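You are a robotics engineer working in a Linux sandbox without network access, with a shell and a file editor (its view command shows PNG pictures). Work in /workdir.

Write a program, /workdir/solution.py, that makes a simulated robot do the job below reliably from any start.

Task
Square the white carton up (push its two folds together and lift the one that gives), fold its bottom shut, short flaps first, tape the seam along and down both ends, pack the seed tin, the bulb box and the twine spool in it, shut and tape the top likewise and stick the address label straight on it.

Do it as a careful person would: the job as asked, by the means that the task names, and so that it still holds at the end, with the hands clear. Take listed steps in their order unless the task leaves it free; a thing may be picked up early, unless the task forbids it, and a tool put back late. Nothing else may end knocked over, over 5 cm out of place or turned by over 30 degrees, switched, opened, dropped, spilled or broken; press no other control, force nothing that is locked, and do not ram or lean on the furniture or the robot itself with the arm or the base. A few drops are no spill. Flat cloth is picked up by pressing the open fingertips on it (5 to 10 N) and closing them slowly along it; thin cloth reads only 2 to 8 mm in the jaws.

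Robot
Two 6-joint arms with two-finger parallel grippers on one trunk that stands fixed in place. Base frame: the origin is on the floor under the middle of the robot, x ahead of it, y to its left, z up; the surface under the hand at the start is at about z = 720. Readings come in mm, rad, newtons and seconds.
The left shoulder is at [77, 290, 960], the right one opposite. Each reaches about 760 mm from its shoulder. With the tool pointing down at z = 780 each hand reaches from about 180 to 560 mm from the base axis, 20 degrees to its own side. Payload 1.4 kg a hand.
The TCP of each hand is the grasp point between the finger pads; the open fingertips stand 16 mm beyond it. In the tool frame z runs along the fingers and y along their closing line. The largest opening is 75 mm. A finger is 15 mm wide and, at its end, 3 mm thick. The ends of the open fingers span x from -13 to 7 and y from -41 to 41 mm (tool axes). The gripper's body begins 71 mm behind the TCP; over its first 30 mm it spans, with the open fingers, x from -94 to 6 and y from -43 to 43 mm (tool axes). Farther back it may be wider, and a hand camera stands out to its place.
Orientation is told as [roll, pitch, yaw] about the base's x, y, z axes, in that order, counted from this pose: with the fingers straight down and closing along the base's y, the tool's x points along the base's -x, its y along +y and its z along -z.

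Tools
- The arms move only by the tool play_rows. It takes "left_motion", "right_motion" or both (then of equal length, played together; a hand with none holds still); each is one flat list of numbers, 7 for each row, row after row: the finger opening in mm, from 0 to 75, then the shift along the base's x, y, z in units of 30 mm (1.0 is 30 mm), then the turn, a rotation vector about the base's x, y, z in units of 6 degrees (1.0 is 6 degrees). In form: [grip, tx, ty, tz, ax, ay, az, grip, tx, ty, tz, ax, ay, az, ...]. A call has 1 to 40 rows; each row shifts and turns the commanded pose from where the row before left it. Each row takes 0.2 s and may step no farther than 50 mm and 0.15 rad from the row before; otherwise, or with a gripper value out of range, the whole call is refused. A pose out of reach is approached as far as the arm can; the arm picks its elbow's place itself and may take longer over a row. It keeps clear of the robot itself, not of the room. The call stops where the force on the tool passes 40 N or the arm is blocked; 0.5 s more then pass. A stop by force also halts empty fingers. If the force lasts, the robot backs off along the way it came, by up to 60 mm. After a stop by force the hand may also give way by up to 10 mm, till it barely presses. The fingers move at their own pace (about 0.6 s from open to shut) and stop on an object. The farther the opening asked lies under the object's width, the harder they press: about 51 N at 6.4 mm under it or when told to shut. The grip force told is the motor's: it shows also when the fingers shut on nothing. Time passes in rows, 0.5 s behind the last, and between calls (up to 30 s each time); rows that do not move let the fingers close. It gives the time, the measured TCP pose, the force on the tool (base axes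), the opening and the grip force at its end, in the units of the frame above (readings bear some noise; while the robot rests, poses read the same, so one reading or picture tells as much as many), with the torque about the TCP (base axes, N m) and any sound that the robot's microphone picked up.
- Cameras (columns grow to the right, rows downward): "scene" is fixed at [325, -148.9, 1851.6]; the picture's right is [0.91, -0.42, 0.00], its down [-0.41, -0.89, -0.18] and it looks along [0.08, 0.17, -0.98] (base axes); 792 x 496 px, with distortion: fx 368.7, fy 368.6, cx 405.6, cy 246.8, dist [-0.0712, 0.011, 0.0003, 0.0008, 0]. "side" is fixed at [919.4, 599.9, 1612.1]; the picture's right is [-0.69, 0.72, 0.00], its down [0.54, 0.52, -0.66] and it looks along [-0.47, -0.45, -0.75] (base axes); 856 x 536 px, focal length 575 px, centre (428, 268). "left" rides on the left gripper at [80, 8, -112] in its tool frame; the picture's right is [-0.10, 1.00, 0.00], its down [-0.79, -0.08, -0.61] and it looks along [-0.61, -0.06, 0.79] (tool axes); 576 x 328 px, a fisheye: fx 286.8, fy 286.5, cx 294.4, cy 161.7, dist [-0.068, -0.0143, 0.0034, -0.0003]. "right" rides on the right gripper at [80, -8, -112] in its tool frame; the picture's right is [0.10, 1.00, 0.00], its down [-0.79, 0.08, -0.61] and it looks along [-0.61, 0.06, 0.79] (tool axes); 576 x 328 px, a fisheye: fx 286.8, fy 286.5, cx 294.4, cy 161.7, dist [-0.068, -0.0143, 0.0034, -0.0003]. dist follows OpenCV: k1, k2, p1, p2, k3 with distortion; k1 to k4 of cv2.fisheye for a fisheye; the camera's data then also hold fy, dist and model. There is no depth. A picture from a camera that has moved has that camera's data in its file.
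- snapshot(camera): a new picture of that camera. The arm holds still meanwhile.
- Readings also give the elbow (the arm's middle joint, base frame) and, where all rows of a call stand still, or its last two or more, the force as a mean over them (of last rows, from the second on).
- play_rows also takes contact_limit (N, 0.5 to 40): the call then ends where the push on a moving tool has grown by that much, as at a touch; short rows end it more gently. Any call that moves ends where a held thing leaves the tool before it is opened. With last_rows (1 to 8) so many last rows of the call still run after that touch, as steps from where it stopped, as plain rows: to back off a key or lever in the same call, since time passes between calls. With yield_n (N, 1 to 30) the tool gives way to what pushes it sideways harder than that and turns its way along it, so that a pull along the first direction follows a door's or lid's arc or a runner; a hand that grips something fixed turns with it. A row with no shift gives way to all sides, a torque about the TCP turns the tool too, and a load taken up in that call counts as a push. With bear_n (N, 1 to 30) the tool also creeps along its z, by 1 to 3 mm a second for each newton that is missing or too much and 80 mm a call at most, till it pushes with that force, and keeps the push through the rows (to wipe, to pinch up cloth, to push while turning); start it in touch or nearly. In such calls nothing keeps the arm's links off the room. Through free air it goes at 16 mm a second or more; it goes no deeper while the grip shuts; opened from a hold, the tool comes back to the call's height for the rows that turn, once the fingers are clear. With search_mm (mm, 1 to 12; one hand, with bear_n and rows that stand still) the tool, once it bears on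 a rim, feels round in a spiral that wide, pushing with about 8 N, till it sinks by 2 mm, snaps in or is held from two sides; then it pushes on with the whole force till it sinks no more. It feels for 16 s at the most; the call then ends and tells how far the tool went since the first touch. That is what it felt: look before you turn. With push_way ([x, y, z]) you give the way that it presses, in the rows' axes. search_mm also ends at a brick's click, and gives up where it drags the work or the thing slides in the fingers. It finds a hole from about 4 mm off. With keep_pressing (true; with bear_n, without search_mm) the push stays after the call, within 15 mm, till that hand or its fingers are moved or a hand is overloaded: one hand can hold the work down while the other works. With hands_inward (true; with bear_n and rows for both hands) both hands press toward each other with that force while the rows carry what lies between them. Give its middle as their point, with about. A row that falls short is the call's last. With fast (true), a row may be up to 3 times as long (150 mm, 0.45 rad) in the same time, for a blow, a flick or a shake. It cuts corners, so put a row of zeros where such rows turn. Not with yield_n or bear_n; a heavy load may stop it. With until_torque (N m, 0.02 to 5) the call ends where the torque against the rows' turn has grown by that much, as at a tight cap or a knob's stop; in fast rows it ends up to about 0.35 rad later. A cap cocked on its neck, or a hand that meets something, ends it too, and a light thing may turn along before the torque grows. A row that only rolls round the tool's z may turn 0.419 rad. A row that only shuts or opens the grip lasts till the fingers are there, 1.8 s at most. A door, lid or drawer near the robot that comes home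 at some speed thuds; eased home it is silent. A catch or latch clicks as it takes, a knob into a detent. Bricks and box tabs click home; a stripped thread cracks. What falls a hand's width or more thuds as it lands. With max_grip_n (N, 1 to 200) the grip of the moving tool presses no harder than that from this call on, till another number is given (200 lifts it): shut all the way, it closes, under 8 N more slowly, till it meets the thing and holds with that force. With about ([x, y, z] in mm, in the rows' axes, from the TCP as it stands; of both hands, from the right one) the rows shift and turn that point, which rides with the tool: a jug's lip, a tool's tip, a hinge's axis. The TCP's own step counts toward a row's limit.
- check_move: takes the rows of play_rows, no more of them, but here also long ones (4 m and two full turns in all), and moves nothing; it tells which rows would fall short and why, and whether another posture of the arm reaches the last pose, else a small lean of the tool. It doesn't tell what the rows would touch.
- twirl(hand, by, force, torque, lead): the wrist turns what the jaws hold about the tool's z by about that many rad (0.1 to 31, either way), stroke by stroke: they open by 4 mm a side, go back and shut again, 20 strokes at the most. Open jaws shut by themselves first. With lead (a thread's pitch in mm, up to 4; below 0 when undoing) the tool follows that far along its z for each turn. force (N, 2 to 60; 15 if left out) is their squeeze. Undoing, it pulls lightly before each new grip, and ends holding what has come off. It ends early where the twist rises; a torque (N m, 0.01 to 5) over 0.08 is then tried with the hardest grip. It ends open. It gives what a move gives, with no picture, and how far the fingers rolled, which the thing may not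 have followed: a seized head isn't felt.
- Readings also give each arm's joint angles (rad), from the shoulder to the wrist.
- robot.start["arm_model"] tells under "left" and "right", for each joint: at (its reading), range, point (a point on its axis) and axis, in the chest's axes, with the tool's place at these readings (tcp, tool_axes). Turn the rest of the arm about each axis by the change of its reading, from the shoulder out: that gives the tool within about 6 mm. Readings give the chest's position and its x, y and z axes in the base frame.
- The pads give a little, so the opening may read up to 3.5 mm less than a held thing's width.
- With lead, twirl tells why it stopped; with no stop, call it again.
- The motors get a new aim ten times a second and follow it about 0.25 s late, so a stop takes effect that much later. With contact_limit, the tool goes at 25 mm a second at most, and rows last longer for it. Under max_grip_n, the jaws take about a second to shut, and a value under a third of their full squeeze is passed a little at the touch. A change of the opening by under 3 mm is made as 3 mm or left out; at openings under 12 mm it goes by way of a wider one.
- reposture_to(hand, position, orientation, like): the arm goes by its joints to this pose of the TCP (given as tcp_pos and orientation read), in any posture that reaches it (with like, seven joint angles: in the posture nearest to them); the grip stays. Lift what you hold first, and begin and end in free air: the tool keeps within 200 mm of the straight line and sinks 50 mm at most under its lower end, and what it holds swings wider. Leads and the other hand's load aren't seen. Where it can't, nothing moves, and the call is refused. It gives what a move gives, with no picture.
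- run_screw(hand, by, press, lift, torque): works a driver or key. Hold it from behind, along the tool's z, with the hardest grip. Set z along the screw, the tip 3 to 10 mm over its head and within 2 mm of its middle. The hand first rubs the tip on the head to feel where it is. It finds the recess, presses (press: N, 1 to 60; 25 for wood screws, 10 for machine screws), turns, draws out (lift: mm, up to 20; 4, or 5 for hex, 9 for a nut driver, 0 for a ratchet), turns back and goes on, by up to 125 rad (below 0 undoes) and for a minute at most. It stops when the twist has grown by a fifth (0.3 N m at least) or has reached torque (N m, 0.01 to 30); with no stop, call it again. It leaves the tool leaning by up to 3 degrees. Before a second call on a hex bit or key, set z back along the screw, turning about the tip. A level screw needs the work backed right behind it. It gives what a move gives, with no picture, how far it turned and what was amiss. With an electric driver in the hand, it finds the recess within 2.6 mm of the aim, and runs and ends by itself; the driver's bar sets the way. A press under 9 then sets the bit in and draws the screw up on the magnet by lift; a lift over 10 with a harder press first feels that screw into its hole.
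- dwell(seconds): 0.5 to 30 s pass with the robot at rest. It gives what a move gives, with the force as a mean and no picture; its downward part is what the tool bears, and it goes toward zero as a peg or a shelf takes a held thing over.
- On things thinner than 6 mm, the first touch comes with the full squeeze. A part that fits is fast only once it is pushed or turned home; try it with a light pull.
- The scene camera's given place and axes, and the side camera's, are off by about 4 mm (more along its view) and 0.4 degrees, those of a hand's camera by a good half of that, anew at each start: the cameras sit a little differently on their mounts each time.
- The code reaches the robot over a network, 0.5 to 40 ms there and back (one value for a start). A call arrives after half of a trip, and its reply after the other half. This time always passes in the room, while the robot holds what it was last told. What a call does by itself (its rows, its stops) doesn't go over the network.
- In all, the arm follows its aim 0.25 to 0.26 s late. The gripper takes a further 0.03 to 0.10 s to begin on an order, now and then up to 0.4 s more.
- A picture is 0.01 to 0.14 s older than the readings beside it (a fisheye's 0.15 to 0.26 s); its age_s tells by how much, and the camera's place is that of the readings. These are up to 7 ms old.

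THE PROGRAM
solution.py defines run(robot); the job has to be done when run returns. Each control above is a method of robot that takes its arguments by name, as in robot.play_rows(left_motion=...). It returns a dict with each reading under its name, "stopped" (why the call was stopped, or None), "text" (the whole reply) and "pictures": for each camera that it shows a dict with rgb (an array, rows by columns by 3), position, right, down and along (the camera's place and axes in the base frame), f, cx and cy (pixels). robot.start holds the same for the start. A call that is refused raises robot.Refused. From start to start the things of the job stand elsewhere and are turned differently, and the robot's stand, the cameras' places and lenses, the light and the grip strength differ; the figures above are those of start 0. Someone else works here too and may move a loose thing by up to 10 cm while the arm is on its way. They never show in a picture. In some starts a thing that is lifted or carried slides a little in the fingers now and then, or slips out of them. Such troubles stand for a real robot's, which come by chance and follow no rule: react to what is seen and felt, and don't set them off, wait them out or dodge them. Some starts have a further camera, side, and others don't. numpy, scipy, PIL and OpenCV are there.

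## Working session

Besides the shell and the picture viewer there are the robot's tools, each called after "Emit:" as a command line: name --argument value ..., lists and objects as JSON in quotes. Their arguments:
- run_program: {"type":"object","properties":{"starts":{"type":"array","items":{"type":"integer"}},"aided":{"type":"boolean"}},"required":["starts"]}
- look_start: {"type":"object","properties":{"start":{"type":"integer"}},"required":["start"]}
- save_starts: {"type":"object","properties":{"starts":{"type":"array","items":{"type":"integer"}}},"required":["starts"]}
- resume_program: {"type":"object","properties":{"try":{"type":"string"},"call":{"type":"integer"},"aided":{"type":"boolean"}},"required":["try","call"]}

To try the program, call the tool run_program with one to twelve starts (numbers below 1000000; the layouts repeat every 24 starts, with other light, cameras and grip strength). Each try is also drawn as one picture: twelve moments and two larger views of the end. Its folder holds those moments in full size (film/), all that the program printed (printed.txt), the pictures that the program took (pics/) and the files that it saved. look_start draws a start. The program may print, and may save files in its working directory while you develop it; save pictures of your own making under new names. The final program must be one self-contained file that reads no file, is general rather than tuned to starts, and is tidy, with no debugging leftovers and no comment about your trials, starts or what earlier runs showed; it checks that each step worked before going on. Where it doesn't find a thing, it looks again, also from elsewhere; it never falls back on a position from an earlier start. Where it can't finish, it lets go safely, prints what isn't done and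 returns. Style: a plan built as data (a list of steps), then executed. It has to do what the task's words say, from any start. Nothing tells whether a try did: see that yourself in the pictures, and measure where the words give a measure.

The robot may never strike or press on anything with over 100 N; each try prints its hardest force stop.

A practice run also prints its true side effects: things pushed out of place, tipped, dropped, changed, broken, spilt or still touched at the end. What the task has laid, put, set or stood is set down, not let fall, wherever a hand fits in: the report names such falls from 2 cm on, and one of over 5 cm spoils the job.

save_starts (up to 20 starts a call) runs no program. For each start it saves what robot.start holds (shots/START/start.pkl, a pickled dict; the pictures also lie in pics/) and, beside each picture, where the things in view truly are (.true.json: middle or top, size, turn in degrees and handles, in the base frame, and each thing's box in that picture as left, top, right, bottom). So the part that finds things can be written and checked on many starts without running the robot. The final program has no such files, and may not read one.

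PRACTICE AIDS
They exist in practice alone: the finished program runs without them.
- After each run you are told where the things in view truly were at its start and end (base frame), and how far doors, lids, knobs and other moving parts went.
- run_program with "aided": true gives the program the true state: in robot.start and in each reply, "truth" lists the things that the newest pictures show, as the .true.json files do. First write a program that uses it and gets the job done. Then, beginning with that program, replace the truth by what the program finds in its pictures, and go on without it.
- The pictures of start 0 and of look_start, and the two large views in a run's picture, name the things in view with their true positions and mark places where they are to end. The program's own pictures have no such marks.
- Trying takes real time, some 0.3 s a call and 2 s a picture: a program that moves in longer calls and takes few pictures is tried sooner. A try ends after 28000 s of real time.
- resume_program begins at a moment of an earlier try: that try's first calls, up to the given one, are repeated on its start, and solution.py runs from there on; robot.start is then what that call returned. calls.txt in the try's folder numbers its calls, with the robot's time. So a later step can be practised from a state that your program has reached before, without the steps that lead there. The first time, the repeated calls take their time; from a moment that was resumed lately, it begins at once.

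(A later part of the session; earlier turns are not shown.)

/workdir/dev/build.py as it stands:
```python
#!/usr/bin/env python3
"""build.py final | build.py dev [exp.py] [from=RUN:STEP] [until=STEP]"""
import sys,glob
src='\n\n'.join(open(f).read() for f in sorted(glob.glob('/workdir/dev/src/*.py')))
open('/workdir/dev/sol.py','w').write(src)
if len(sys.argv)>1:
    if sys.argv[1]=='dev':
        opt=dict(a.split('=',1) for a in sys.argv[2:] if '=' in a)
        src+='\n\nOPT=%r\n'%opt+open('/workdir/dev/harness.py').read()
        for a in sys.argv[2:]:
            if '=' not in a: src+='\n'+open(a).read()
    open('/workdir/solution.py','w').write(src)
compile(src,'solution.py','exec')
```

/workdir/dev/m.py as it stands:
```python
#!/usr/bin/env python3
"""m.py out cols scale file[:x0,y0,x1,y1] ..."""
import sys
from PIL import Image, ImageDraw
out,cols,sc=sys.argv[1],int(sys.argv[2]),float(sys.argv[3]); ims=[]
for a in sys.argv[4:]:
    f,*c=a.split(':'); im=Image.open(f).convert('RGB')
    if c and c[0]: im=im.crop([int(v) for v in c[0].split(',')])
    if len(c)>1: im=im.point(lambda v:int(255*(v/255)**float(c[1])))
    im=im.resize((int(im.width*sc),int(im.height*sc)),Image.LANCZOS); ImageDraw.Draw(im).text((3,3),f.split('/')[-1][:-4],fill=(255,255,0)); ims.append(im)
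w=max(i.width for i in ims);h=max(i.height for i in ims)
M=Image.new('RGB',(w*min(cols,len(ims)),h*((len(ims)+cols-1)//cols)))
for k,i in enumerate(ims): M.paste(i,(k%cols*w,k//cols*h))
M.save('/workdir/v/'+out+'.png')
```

Emit:
run_program --starts '[0,9,13,22]' --aided true

```text
start 0: the program ran to its end; ended at 395 s after 178 calls; force stops 0; side effects: gc carton left bottom is still touched; gc carton back bottom is still touched; picture: runs/079_start0/film.png
truly, at the start (base frame, mm): white carton middle [476.0, 57.0, 722.0], turned -87.0 degrees; seed tin middle [485.0, -249.0, 734.0], turned 23.0 degrees; white carton inside top [432.0, 54.0, 798.0], turned -87.0 degrees; bulb box middle [499.0, -374.0, 740.0], turned 75.0 degrees; twine spool middle [468.0, 494.0, 740.0], turned 86.0 degrees; address label middle [682.0, -255.0, 795.0], turned -96.0 degrees; white carton back bottom flap middle [395.0, -98.0, 731.0], turned to 0.0 degrees (shut 90.0, open 0.0); white carton back wall middle [484.0, -93.0, 731.0], turned to 178.0 degrees (shut 90.0, open 0.0); white carton left bottom flap middle [390.0, 82.0, 728.0], turned to 0.0 degrees (shut 90.0, open 0.0); white carton front bottom flap middle [388.0, 52.0, 722.0], turned to 0.0 degrees (shut 90.0, open 0.0); white carton back top flap middle [572.0, -89.0, 731.0], turned to 0.0 degrees (shut 90.0, open 0.0); white carton left wall middle [475.0, 87.0, 728.0], turned to 2.0 degrees (shut 90.0, open 0.0); white carton left top flap middle [560.0, 91.0, 728.0], turned to 0.0 degrees (shut 90.0, open 0.0); white carton front top flap middle [565.0, 61.0, 722.0], turned to 0.0 degrees (shut 90.0, open 0.0); label feeder middle [708.0, -258.0, 757.0], turned -96.0 degrees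; red tape gun middle [597.0, 334.0, 749.0], turned 7.0 degrees
truly, at the end (base frame, mm): white carton middle [410.0, 67.0, 844.0], turned -138.0 degrees; seed tin middle [393.0, -329.0, 734.0], turned -90.0 degrees; white carton inside top [461.0, 11.0, 891.0], turned -138.0 degrees; bulb box middle [499.0, -374.0, 740.0], turned 75.0 degrees; twine spool middle [468.0, 494.0, 740.0], turned 86.0 degrees; address label middle [682.0, -255.0, 795.0], turned -96.0 degrees; white carton left bottom flap middle [518.0, 60.0, 878.0], turned to 113.5 degrees (shut 90.0, open 0.0); white carton right bottom flap middle [410.0, -31.0, 901.0], turned to 77.4 degrees (shut 90.0, open 0.0); white carton back bottom flap middle [506.0, -27.0, 933.0], turned to 25.7 degrees (shut 90.0, open 0.0); white carton front bottom flap middle [407.0, 70.0, 933.0], turned to -2.0 degrees (shut 90.0, open 0.0); white carton left wall middle [544.0, 84.0, 846.0], turned to 92.8 degrees (shut 90.0, open 0.0); white carton back wall middle [519.0, -42.0, 849.0], turned to 87.2 degrees (shut 90.0, open 0.0); white carton right wall middle [385.0, -59.0, 846.0], turned to 92.8 degrees (shut 90.0, open 0.0); white carton front top flap middle [418.0, 58.0, 757.0], turned to 14.0 degrees (shut 90.0, open 0.0); white carton left top flap middle [545.0, 83.0, 761.0], turned to 0.0 degrees (shut 90.0, open 0.0); white carton back top flap middle [520.0, -44.0, 760.0], turned to 0.2 degrees (shut 90.0, open 0.0)
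truly, parts that move: white carton back bottom flap turns from 90 (shut) to 0 (open) degrees: 0 at the start, -1.5 to 25.7 on the way, 25.7 at the end; white carton back wall turns from 90 (shut) to 0 (open) degrees: 178 at the start, 45 to 178 on the way, 87.2 at the end; white carton left bottom flap turns from 90 (shut) to 0 (open) degrees: 0 at the start, -0.5 to 113.5 on the way, 113.5 at the end; white carton front bottom flap turns from 90 (shut) to 0 (open) degrees: 0 at the start, -2.2 to 0.3 on the way, -2 at the end; white carton back top flap turns from 90 (shut) to 0 (open) degrees: 0 at the start, 0 to 1.6 on the way, 0.2 at the end; white carton left wall turns from 90 (shut) to 0 (open) degrees: 2 at the start, 2 to 135 on the way, 92.8 at the end; white carton left top flap turns from 90 (shut) to 0 (open) degrees: 0 at the start, 0 to 0 on the way, 0 at the end; white carton front top flap turns from 90 (shut) to 0 (open) degrees: 0 at the start, -0.8 to 15.2 on the way, 14 at the end
EXC 10 a move was stopped (stopped in row 17 (right hand): the arm was blocked; the commanded pose is now the measured one)

start 9: the program ran to its end; ended at 715 s after 278 calls; force stops 0; side effects: gc seeds is still touched; picture: runs/079_start9/film.png
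truly, at the start (base frame, mm): white carton middle [463.0, 48.0, 722.0], turned -80.0 degrees; seed tin middle [467.0, -377.0, 734.0], turned -94.0 degrees; white carton inside top [419.0, 40.0, 798.0], turned -80.0 degrees; bulb box middle [556.0, -482.0, 740.0], turned -179.0 degrees; twine spool middle [499.0, 547.0, 740.0], turned 79.0 degrees; address label middle [635.0, -251.0, 795.0], turned -99.0 degrees; red tape gun middle [598.0, 292.0, 749.0], turned 7.0 degrees
truly, at the end (base frame, mm): white carton middle [527.0, 2.0, 772.0], turned -73.0 degrees; seed tin middle [445.0, -387.0, 734.0], turned -98.0 degrees; white carton inside top [454.0, -21.0, 728.0], turned -73.0 degrees; bulb box middle [490.0, -499.0, 740.0], turned -180.0 degrees; twine spool middle [499.0, 547.0, 740.0], turned 79.0 degrees; address label middle [635.0, -251.0, 795.0], turned -99.0 degrees; label feeder middle [660.0, -255.0, 757.0], turned -99.0 degrees; white carton right wall middle [485.0, -123.0, 772.0], turned to 89.9 degrees (shut 90.0, open 0.0); white carton right top flap middle [485.0, -123.0, 857.0], turned to 0.5 degrees (shut 90.0, open 0.0); white carton right bottom flap middle [474.0, -87.0, 726.0], turned to 89.9 degrees (shut 90.0, open 0.0); white carton back wall middle [380.0, -44.0, 772.0], turned to 90.1 degrees (shut 90.0, open 0.0); white carton back bottom flap middle [417.0, -32.0, 722.0], turned to 90.2 degrees (shut 90.0, open 0.0); white carton back top flap middle [381.0, -44.0, 861.0], turned to 1.0 degrees (shut 90.0, open 0.0); red tape gun middle [412.0, 475.0, 749.0], turned -74.0 degrees; white carton front bottom flap middle [491.0, -9.0, 722.0], turned to 90.2 degrees (shut 90.0, open 0.0); white carton front top flap middle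 [527.0, 2.0, 861.0], turned to 0.1 degrees (shut 90.0, open 0.0)
truly, parts that move: white carton left wall turns from 90 (shut) to 0 (open) degrees: 2 at the start, 2 to 135 on the way, 89.9 at the end; white carton left top flap turns from 90 (shut) to 0 (open) degrees: 0 at the start, 0 to 0.7 on the way, 0.3 at the end; white carton front top flap turns from 90 (shut) to 0 (open) degrees: 0 at the start, -0.4 to 9.7 on the way, 0.1 at the end; white carton left bottom flap turns from 90 (shut) to 0 (open) degrees: 0 at the start, -0.7 to 114.5 on the way, 89.9 at the end; white carton front bottom flap turns from 90 (shut) to 0 (open) degrees: 0 at the start, -1.3 to 90.3 on the way, 90.2 at the end; white carton back wall turns from 90 (shut) to 0 (open) degrees: 178 at the start, 45 to 178 on the way, 90.1 at the end; white carton back top flap turns from 90 (shut) to 0 (open) degrees: 0 at the start, 0 to 1.8 on the way, 1 at the end; white carton back bottom flap turns from 90 (shut) to 0 (open) degrees: 0 at the start, -2.5 to 90.3 on the way, 90.2 at the end
EXC 15 the seed tin is not in the fingers

start 13: the program ran to its end; ended at 159 s after 97 calls; force stops 0; side effects: gc carton left bottom is still touched; picture: runs/079_start13/film.png
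truly, at the start (base frame, mm): white carton middle [403.0, 0.0, 722.0], turned -92.0 degrees; seed tin middle [359.0, -512.0, 734.0], turned -133.0 degrees; white carton inside top [358.0, 2.0, 798.0], turned -92.0 degrees; bulb box middle [345.0, -626.0, 740.0], turned 168.0 degrees; twine spool middle [380.0, 401.0, 740.0], turned 134.0 degrees; address label middle [553.0, -380.0, 795.0], turned -79.0 degrees; red tape gun middle [442.0, 209.0, 749.0], turned 9.0 degrees; white carton left wall middle [404.0, 31.0, 728.0], turned to 2.0 degrees (shut 90.0, open 0.0); white carton left bottom flap middle [319.0, 33.0, 728.0], turned to 0.0 degrees (shut 90.0, open 0.0)
truly, at the end (base frame, mm): white carton middle [539.0, 111.0, 722.0], turned -94.0 degrees; seed tin middle [359.0, -512.0, 734.0], turned -133.0 degrees; white carton inside top [494.0, 114.0, 799.0], turned -94.0 degrees; bulb box middle [345.0, -626.0, 740.0], turned 168.0 degrees; twine spool middle [380.0, 401.0, 740.0], turned 134.0 degrees; address label middle [553.0, -380.0, 795.0], turned -79.0 degrees; white carton front bottom flap middle [450.0, 118.0, 722.0], turned to -0.0 degrees (shut 90.0, open 0.0); white carton left bottom flap middle [456.0, 147.0, 728.0], turned to 0.5 degrees (shut 90.0, open 0.0); white carton right bottom flap middle [441.0, -62.0, 724.0], turned to -0.0 degrees (shut 90.0, open 0.0); white carton left wall middle [541.0, 141.0, 728.0], turned to 2.0 degrees (shut 90.0, open 0.0); white carton back bottom flap middle [439.0, -32.0, 731.0], turned to 0.0 degrees (shut 90.0, open 0.0); white carton back wall middle [528.0, -38.0, 731.0], turned to 178.0 degrees (shut 90.0, open 0.0); white carton back top flap middle [616.0, -45.0, 731.0], turned to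 0.0 degrees (shut 90.0, open 0.0); white carton left top flap middle [626.0, 135.0, 728.0], turned to 0.0 degrees (shut 90.0, open 0.0); white carton front top flap middle [627.0, 104.0, 722.0], turned to 0.0 degrees (shut 90.0, open 0.0); label feeder middle [578.0, -375.0, 757.0], turned -79.0 degrees
truly, parts that move: white carton left wall turns from 90 (shut) to 0 (open) degrees: 2 at the start, 2 to 2 on the way, 2 at the end; white carton left bottom flap turns from 90 (shut) to 0 (open) degrees: 0 at the start, 0 to 0.5 on the way, 0.5 at the end; white carton left top flap turns from 90 (shut) to 0 (open) degrees: 0 at the start, 0 to 0 on the way, 0 at the end; white carton front top flap turns from 90 (shut) to 0 (open) degrees: 0 at the start, 0 to 0 on the way, 0 at the end; white carton front bottom flap turns from 90 (shut) to 0 (open) degrees: 0 at the start, 0 to 0 on the way, -0 at the end; white carton back wall turns from 90 (shut) to 0 (open) degrees: 178 at the start, 178 to 178 on the way, 178 at the end; white carton back top flap turns from 90 (shut) to 0 (open) degrees: 0 at the start, 0 to 0 on the way, 0 at the end; white carton back bottom flap turns from 90 (shut) to 0 (open) degrees: 0 at the start, 0 to 0 on the way, 0 at the end
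EXC 7 the fingers missed the rim of the lower layer

start 22: the program ran to its end; ended at 357 s after 160 calls; force stops 0; side effects: gc carton left bottom is still touched; gc carton back bottom is still touched; picture: runs/079_start22/film.png
truly, at the start (base frame, mm): white carton middle [510.0, 6.0, 722.0], turned -120.0 degrees; seed tin middle [417.0, -321.0, 734.0], turned -76.0 degrees; white carton inside top [472.0, 28.0, 798.0], turned -120.0 degrees; bulb box middle [399.0, -470.0, 740.0], turned -121.0 degrees; twine spool middle [445.0, 415.0, 740.0], turned 30.0 degrees; address label middle [599.0, -338.0, 795.0], turned -64.0 degrees; white carton right bottom flap middle [347.0, -108.0, 724.0], turned to -0.0 degrees (shut 90.0, open 0.0); white carton right wall middle [421.0, -150.0, 724.0], turned to 2.0 degrees (shut 90.0, open 0.0); white carton back bottom flap middle [359.0, -80.0, 731.0], turned to 0.0 degrees (shut 90.0, open 0.0); white carton back wall middle [436.0, -124.0, 731.0], turned to 178.0 degrees (shut 90.0, open 0.0); white carton right top flap middle [495.0, -192.0, 724.0], turned to -0.0 degrees (shut 90.0, open 0.0); white carton back top flap middle [513.0, -168.0, 731.0], turned to 0.0 degrees (shut 90.0, open 0.0); white carton front bottom flap middle [433.0, 50.0, 722.0], turned to 0.0 degrees (shut 90.0, open 0.0); label feeder middle [622.0, -327.0, 757.0], turned -64.0 degrees; red tape gun middle [593.0, 272.0, 749.0], turned -9.0 degrees; white carton left bottom flap middle [452.0, 75.0, 728.0], turned to 0.0 degrees (shut 90.0, open 0.0)
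truly, at the end (base frame, mm): white carton middle [412.0, 90.0, 842.0], turned -140.0 degrees; seed tin middle [417.0, -321.0, 734.0], turned -76.0 degrees; white carton inside top [459.0, 34.0, 893.0], turned -140.0 degrees; bulb box middle [399.0, -470.0, 740.0], turned -121.0 degrees; twine spool middle [445.0, 415.0, 740.0], turned 30.0 degrees; address label middle [599.0, -338.0, 795.0], turned -64.0 degrees; white carton left bottom flap middle [517.0, 88.0, 922.0], turned to 43.6 degrees (shut 90.0, open 0.0); white carton back bottom flap middle [502.0, -20.0, 943.0], turned to 4.3 degrees (shut 90.0, open 0.0); white carton left wall middle [542.0, 100.0, 848.0], turned to 89.1 degrees (shut 90.0, open 0.0); white carton right bottom flap middle [402.0, -12.0, 912.0], turned to 63.9 degrees (shut 90.0, open 0.0); white carton back wall middle [509.0, -28.0, 855.0], turned to 90.9 degrees (shut 90.0, open 0.0); white carton front bottom flap middle [406.0, 96.0, 930.0], turned to -1.5 degrees (shut 90.0, open 0.0); white carton right wall middle [379.0, -38.0, 848.0], turned to 89.1 degrees (shut 90.0, open 0.0); white carton left top flap middle [546.0, 93.0, 764.0], turned to 2.1 degrees (shut 90.0, open 0.0); white carton back top flap middle [514.0, -34.0, 766.0], turned to 0.3 degrees (shut 90.0, open 0.0); white carton front top flap middle [424.0, 76.0, 756.0], turned to 16.8 degrees (shut 90.0, open 0.0)
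truly, parts that move: white carton right bottom flap turns from 90 (shut) to 0 (open) degrees: -0 at the start, -3.5 to 108.9 on the way, 63.9 at the end; white carton right wall turns from 90 (shut) to 0 (open) degrees: 2 at the start, 2 to 135 on the way, 89.1 at the end; white carton back bottom flap turns from 90 (shut) to 0 (open) degrees: 0 at the start, -2.8 to 4.4 on the way, 4.3 at the end; white carton back wall turns from 90 (shut) to 0 (open) degrees: 178 at the start, 45 to 178 on the way, 90.9 at the end; white carton right top flap turns from 90 (shut) to 0 (open) degrees: -0 at the start, -0 to -0 on the way, -0 at the end; white carton back top flap turns from 90 (shut) to 0 (open) degrees: 0 at the start, 0 to 1.6 on the way, 0.3 at the end; white carton front bottom flap turns from 90 (shut) to 0 (open) degrees: 0 at the start, -1.5 to 0 on the way, -1.5 at the end; white carton left bottom flap turns from 90 (shut) to 0 (open) degrees: 0 at the start, -1 to 57.9 on the way, 43.6 at the end
EXC 10 a move was stopped (stopped in row 17 (right hand): the arm was blocked; the commanded pose is now the measured one)
```

```bash
cd /workdir; for s in 0 9 13 22; do echo "-- $s $(grep -m1 touch runs/079_start$s/log.txt)"; grep -E 'pin_down' runs/079_start$s/trace.txt | cut -d' ' -f4- | dev/sq | tr '\n' ';'; echo; done; for s in 0 9 22; do echo "-- $s"; grep -A1 'step 10' runs/079_start$s/log.txt | dev/sq; sed -n '/fold_short/,$p' runs/079_start$s/trace.txt | head -10 | tail -8 | cut -d' ' -f1,3- | sed 's/fold_short_flaps/f/'| dev/sq; done; grep errors runs/079_start{13,0,22}/log.txt | dev/sq; python3 dev/m.py a 4 1 runs/079_start{0,22}/v/*exc*
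```

```text
-- 0 [116 192s] touch -0.1
5 l [396 86 729] lag[0 4 -1] w0;6 l [409 90 725] lag[2 -1 2] w0;7 l [407 88 721] lag[5 2 2] w0;
-- 9 [116 198s] touch 0.1
5 l [405 126 729] lag[-1 1 0] w0;6 l [418 125 727] lag[1 1 2] w0;7 l [416 124 722] lag[4 1 2] w0;
-- 13 [92 153s] touch 0.7
5 l [402 95 735] lag[-7 4 -5] w0;6 l [418 93 732] lag[-8 4 -9] w0;7 l [415 93 728] lag[-4 4 -5] w0;
-- 22 [97 153s] touch 0.5
5 l [404 99 730] lag[-4 0 -1] w0;6 l [418 98 727] lag[-2 -1 1] w0;7 l [416 98 723] lag[1 0 1] w0;
-- 0
[165 364s] == step 10 fold the short bottom flaps
[166 364s] carton [488 12] 47.2 c 86 [20 -1 22 1] [71, 71] | inside [491 21 891] y-133.0
167 f 14 l [556 91 986] lag[-1 2 0] w74 r [412 -63 988] lag[-3 -1 0] w0
168 f 15 l [552 93 940] lag[3 0 11] w74 r [404 -67 931] lag[6 3 7] w0
169 f 16 l [527 68 921] lag[-7 -8 2] w74 r [441 -30 886] lag[4 -1 4] w0
170 f 17 l [514 56 891] lag[-6 -7 -2] w74
171 f 19 l [486 29 880] lag[-5 -9 9] w74 r [371 -111 949] lag[-4 -4 -8] w0
172 roll_flap 8 r [441 -143 948] lag[7 1 12] w40
173 roll_flap 9 r [486 -93 929] lag[7 -1 7] w40
174 roll_flap 10 r [490 -93 933] lag[3 -1 4] w3
-- 9
[166 375s] == step 10 fold the short bottom flaps
[167 375s] carton [488 24] 47.6 c 85 [17 1 25 -2] [71, 71] | inside [495 31 891] y-133.0
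170 f 16 l [526 78 921] lag[-6 -5 2] w75 r [444 -23 880] lag[2 2 9] w0
171 f 17 l [517 68 893] lag[-10 -7 -4] w75
172 f 19 l [490 40 883] lag[-9 -8 6] w75 r [373 -104 949] lag[-4 0 -8] w0
173 roll_flap 8 r [449 -137 959] lag[1 3 2] w40
174 roll_flap 9 r [491 -87 929] lag[2 2 7] w40
175 roll_flap 10 r [493 -86 932] lag[0 1 5] w3
176 roll_flap 12 r [465 -57 913] lag[1 -3 3] w3
177 roll_flap 13 r [424 -108 960] lag[-2 -2 -10] w22
-- 22
[147 327s] == step 10 fold the short bottom flaps
[148 327s] carton [494 22] 49.6 c 85 [21 -4 21 2] [64, 64] | inside [495 31 891] y-130.0
149 f 14 l [563 107 984] lag[-5 -2 2] w75 r [417 -56 986] lag[2 -2 1] w0
150 f 15 l [557 109 946] lag[2 -4 6] w75 r [413 -58 931] lag[7 0 7] w0
151 f 16 l [530 78 924] lag[-6 -6 -1] w75 r [452 -25 886] lag[2 1 4] w0
152 f 17 l [534 73 908] lag[-21 -13 -18] w75
153 f 19 l [512 45 901] lag[-25 -15 -12] w75 r [383 -106 948] lag[-3 -4 -7] w0
154 roll_flap 8 r [453 -135 951] lag[5 0 9] w40
155 roll_flap 9 r [501 -85 934] lag[0 -1 2] w40
156 roll_flap 10 r [503 -84 937] lag[-2 -1 -1] w3
runs/079_start13/log.txt:[57 85s] errors [0.9 0.9 0.3 2.2 3.1 -2.1 14.2 -15.8 -2 2.8 0.5 -1.7 0.1 0 0] [0.4 0.4 0.3 -1.3 2.3 3.2 0.4 -10.5 3.2 2.1 3.1 1.4 0 0 0] flat [401.4 -87.5] -91.56485962722124
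runs/079_start0/log.txt:[62 91s] errors [0.5 0.4 0.5 4.1 0.1 -3.6 24.5 5.4 -2.4 2.7 0.1 0.5 0.1 0.1 0.1] [-1 0.1 0.4 1.1 -4.3 1.7 15 0.1 4 0.9 2 0 0.1 0.1 0.1] flat [484.6 -10.8] -86.96075906169904
runs/079_start22/log.txt:[62 86s] errors [0.2 0 0.2 -3.3 0.2 0.4 -9.5 -1.5 5.8 0.3 -2.5 0.8 0.4 0.2 0.1] [0.7 0.8 0.5 0.5 -1.1 1.7 1.7 -2.7 1.7 0.4 -1 -1.4 0.3 0.1 0.1] flat [472.6 -62] -119.865790505
```

View /workdir/v/a.png

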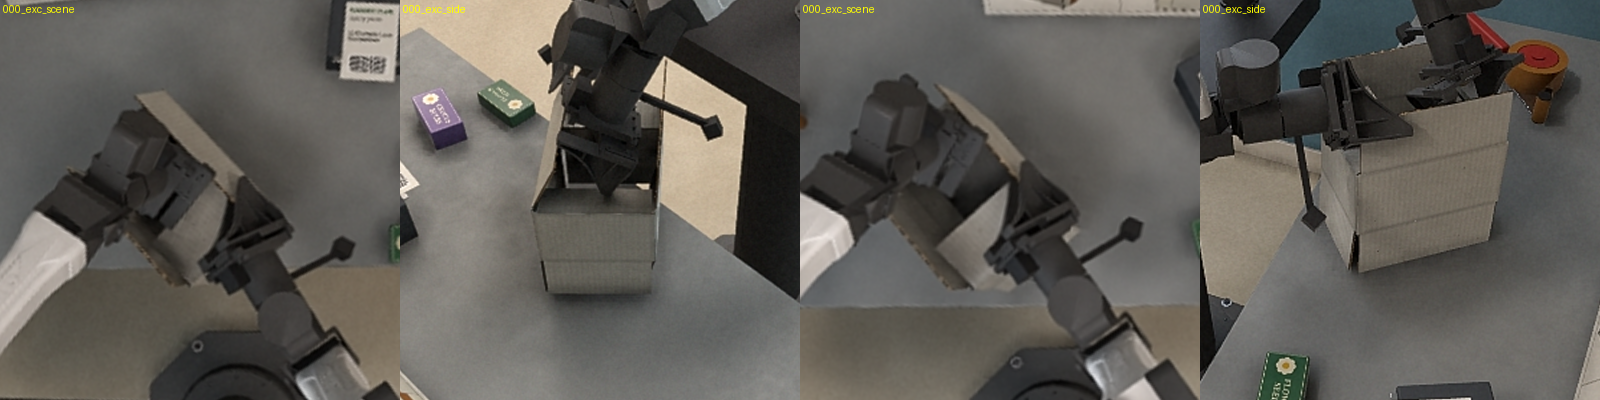

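```bash
cd /workdir; python3 dev/build.py dev from=079_start22:10 until=11 film=fold_short_flaps cams=scene,side; sed -n 147,149p runs/079_start22/calls.txt | cut -c1-100; grep -c . runs/079_start22/calls.txt
```

```text
147 326.6 s dwell
148 326.6 s snapshot
149 337.1 s play_rows
160
```

Emit:
resume_program --try "079_start22" --call 147 --aided true

```text
start 22: the program ran to its end; ended at 358 s after 23 calls; force stops 0; side effects: gc carton left bottom is still touched; gc carton back bottom is still touched; picture: runs/080_start22/film.png
truly, at the start (base frame, mm): white carton middle [510.0, 6.0, 722.0], turned -120.0 degrees; seed tin middle [417.0, -321.0, 734.0], turned -76.0 degrees; white carton inside top [472.0, 28.0, 798.0], turned -120.0 degrees; bulb box middle [399.0, -470.0, 740.0], turned -121.0 degrees; twine spool middle [445.0, 415.0, 740.0], turned 30.0 degrees; address label middle [599.0, -338.0, 795.0], turned -64.0 degrees; white carton right bottom flap middle [347.0, -108.0, 724.0], turned to -0.0 degrees (shut 90.0, open 0.0); white carton right wall middle [421.0, -150.0, 724.0], turned to 2.0 degrees (shut 90.0, open 0.0); white carton back bottom flap middle [359.0, -80.0, 731.0], turned to 0.0 degrees (shut 90.0, open 0.0); white carton back wall middle [436.0, -124.0, 731.0], turned to 178.0 degrees (shut 90.0, open 0.0); white carton right top flap middle [495.0, -192.0, 724.0], turned to -0.0 degrees (shut 90.0, open 0.0); white carton back top flap middle [513.0, -168.0, 731.0], turned to 0.0 degrees (shut 90.0, open 0.0); white carton front bottom flap middle [433.0, 50.0, 722.0], turned to 0.0 degrees (shut 90.0, open 0.0); label feeder middle [622.0, -327.0, 757.0], turned -64.0 degrees; red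 tape gun middle [593.0, 272.0, 749.0], turned -9.0 degrees; white carton left bottom flap middle [452.0, 75.0, 728.0], turned to 0.0 degrees (shut 90.0, open 0.0)
truly, at the end (base frame, mm): white carton middle [410.0, 83.0, 840.0], turned -142.0 degrees; seed tin middle [417.0, -321.0, 734.0], turned -76.0 degrees; white carton inside top [454.0, 27.0, 895.0], turned -142.0 degrees; bulb box middle [399.0, -470.0, 740.0], turned -121.0 degrees; twine spool middle [445.0, 415.0, 740.0], turned 30.0 degrees; address label middle [599.0, -338.0, 795.0], turned -64.0 degrees; white carton left bottom flap middle [520.0, 85.0, 930.0], turned to 29.4 degrees (shut 90.0, open 0.0); white carton back bottom flap middle [496.0, -27.0, 948.0], turned to 3.0 degrees (shut 90.0, open 0.0); white carton left wall middle [541.0, 89.0, 851.0], turned to 89.8 degrees (shut 90.0, open 0.0); white carton right bottom flap middle [394.0, -16.0, 915.0], turned to 61.3 degrees (shut 90.0, open 0.0); white carton front bottom flap middle [402.0, 92.0, 928.0], turned to -1.4 degrees (shut 90.0, open 0.0); white carton back wall middle [504.0, -37.0, 860.0], turned to 90.2 degrees (shut 90.0, open 0.0); white carton right wall middle [373.0, -43.0, 850.0], turned to 89.8 degrees (shut 90.0, open 0.0); white carton left top flap middle [547.0, 79.0, 767.0], turned to 1.9 degrees (shut 90.0, open 0.0); white carton front top flap middle [424.0, 66.0, 755.0], turned to 16.7 degrees (shut 90.0, open 0.0); white carton back top flap middle [511.0, -46.0, 772.0], turned to 1.3 degrees (shut 90.0, open 0.0)
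truly, parts that move: white carton right bottom flap turns from 90 (shut) to 0 (open) degrees: -0 at the start, -3.5 to 109.6 on the way, 61.3 at the end; white carton right wall turns from 90 (shut) to 0 (open) degrees: 2 at the start, 2 to 135 on the way, 89.8 at the end; white carton back bottom flap turns from 90 (shut) to 0 (open) degrees: 0 at the start, -2.8 to 3.3 on the way, 3 at the end; white carton back wall turns from 90 (shut) to 0 (open) degrees: 178 at the start, 45 to 178 on the way, 90.2 at the end; white carton right top flap turns from 90 (shut) to 0 (open) degrees: -0 at the start, -0 to -0 on the way, -0 at the end; white carton back top flap turns from 90 (shut) to 0 (open) degrees: 0 at the start, 0 to 1.5 on the way, 1.3 at the end; white carton front bottom flap turns from 90 (shut) to 0 (open) degrees: 0 at the start, -1.5 to 0 on the way, -1.4 at the end; white carton left bottom flap turns from 90 (shut) to 0 (open) degrees: 0 at the start, -1 to 57.1 on the way, 29.4 at the end
EXC 10 a move was stopped (stopped in row 17 (right hand): the arm was blocked; the commanded pose is now the measured one)
```

```bash
cd /workdir; d=$(ls -d runs/* | tail -1); cat $d/trace.txt | dev/sq | head -12; python3 dev/m.py a 4 1 $d/v/00[1-4]*scene* $d/v/00[1-4]*side*
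```

```text
149 337s fold_short_flaps 14 l [563 108 983] lag[-4 -3 3] w75 r [418 -57 986] lag[2 -1 2] w0
 # 0 bw=96 ft=2 inside [495 31 891] y-130.0 lb=20 lw=84 rb=19 rw=84 
152 338s fold_short_flaps 15 l [558 109 947] lag[0 -4 4] w75 r [415 -58 933] lag[5 0 5] w0
 # 1 bw=96 ft=2 inside [495 31 891] y-130.0 lb=20 lw=84 rb=19 rw=84 
155 342s fold_short_flaps 16 l [532 80 925] lag[-8 -9 -2] w75 r [451 -24 885] lag[3 0 4] w0
 # 2 bw=93 ft=2 inside [486 19 891] y-130.0 lb=49 lw=87 rb=108 rw=87 
158 344s fold_short_flaps 17 l [533 75 904] lag[-20 -16 -15] w75
 # 3 bw=93 inside [470 0 891] y-129.0 lb=37 lw=87 rb=110 rw=87 
161 346s fold_short_flaps 19 l [510 47 893] lag[-23 -17 -4] w75 r [383 -106 949] lag[-3 -5 -8] w0
 # 4 bw=93 inside [467 -3 891] y-130.0 lb=29 lw=87 rb=61 rw=87 
164 348s roll_flap 8 r [454 -137 952] lag[4 2 8] w40
165 350s roll_flap 9 r [502 -86 935] lag[-1 0 1] w40
```

View /workdir/v/a.png

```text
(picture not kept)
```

```bash
cd /workdir; wc -l dev/src/*
```

```text
   96 dev/src/00_head.py
   60 dev/src/10_camera.py
   97 dev/src/15_shapes.py
  343 dev/src/20_arm.py
  126 dev/src/30_flat.py
  111 dev/src/35_things.py
  131 dev/src/40_carton.py
   88 dev/src/50_job.py
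  641 dev/src/55_steps.py
 1693 total
```

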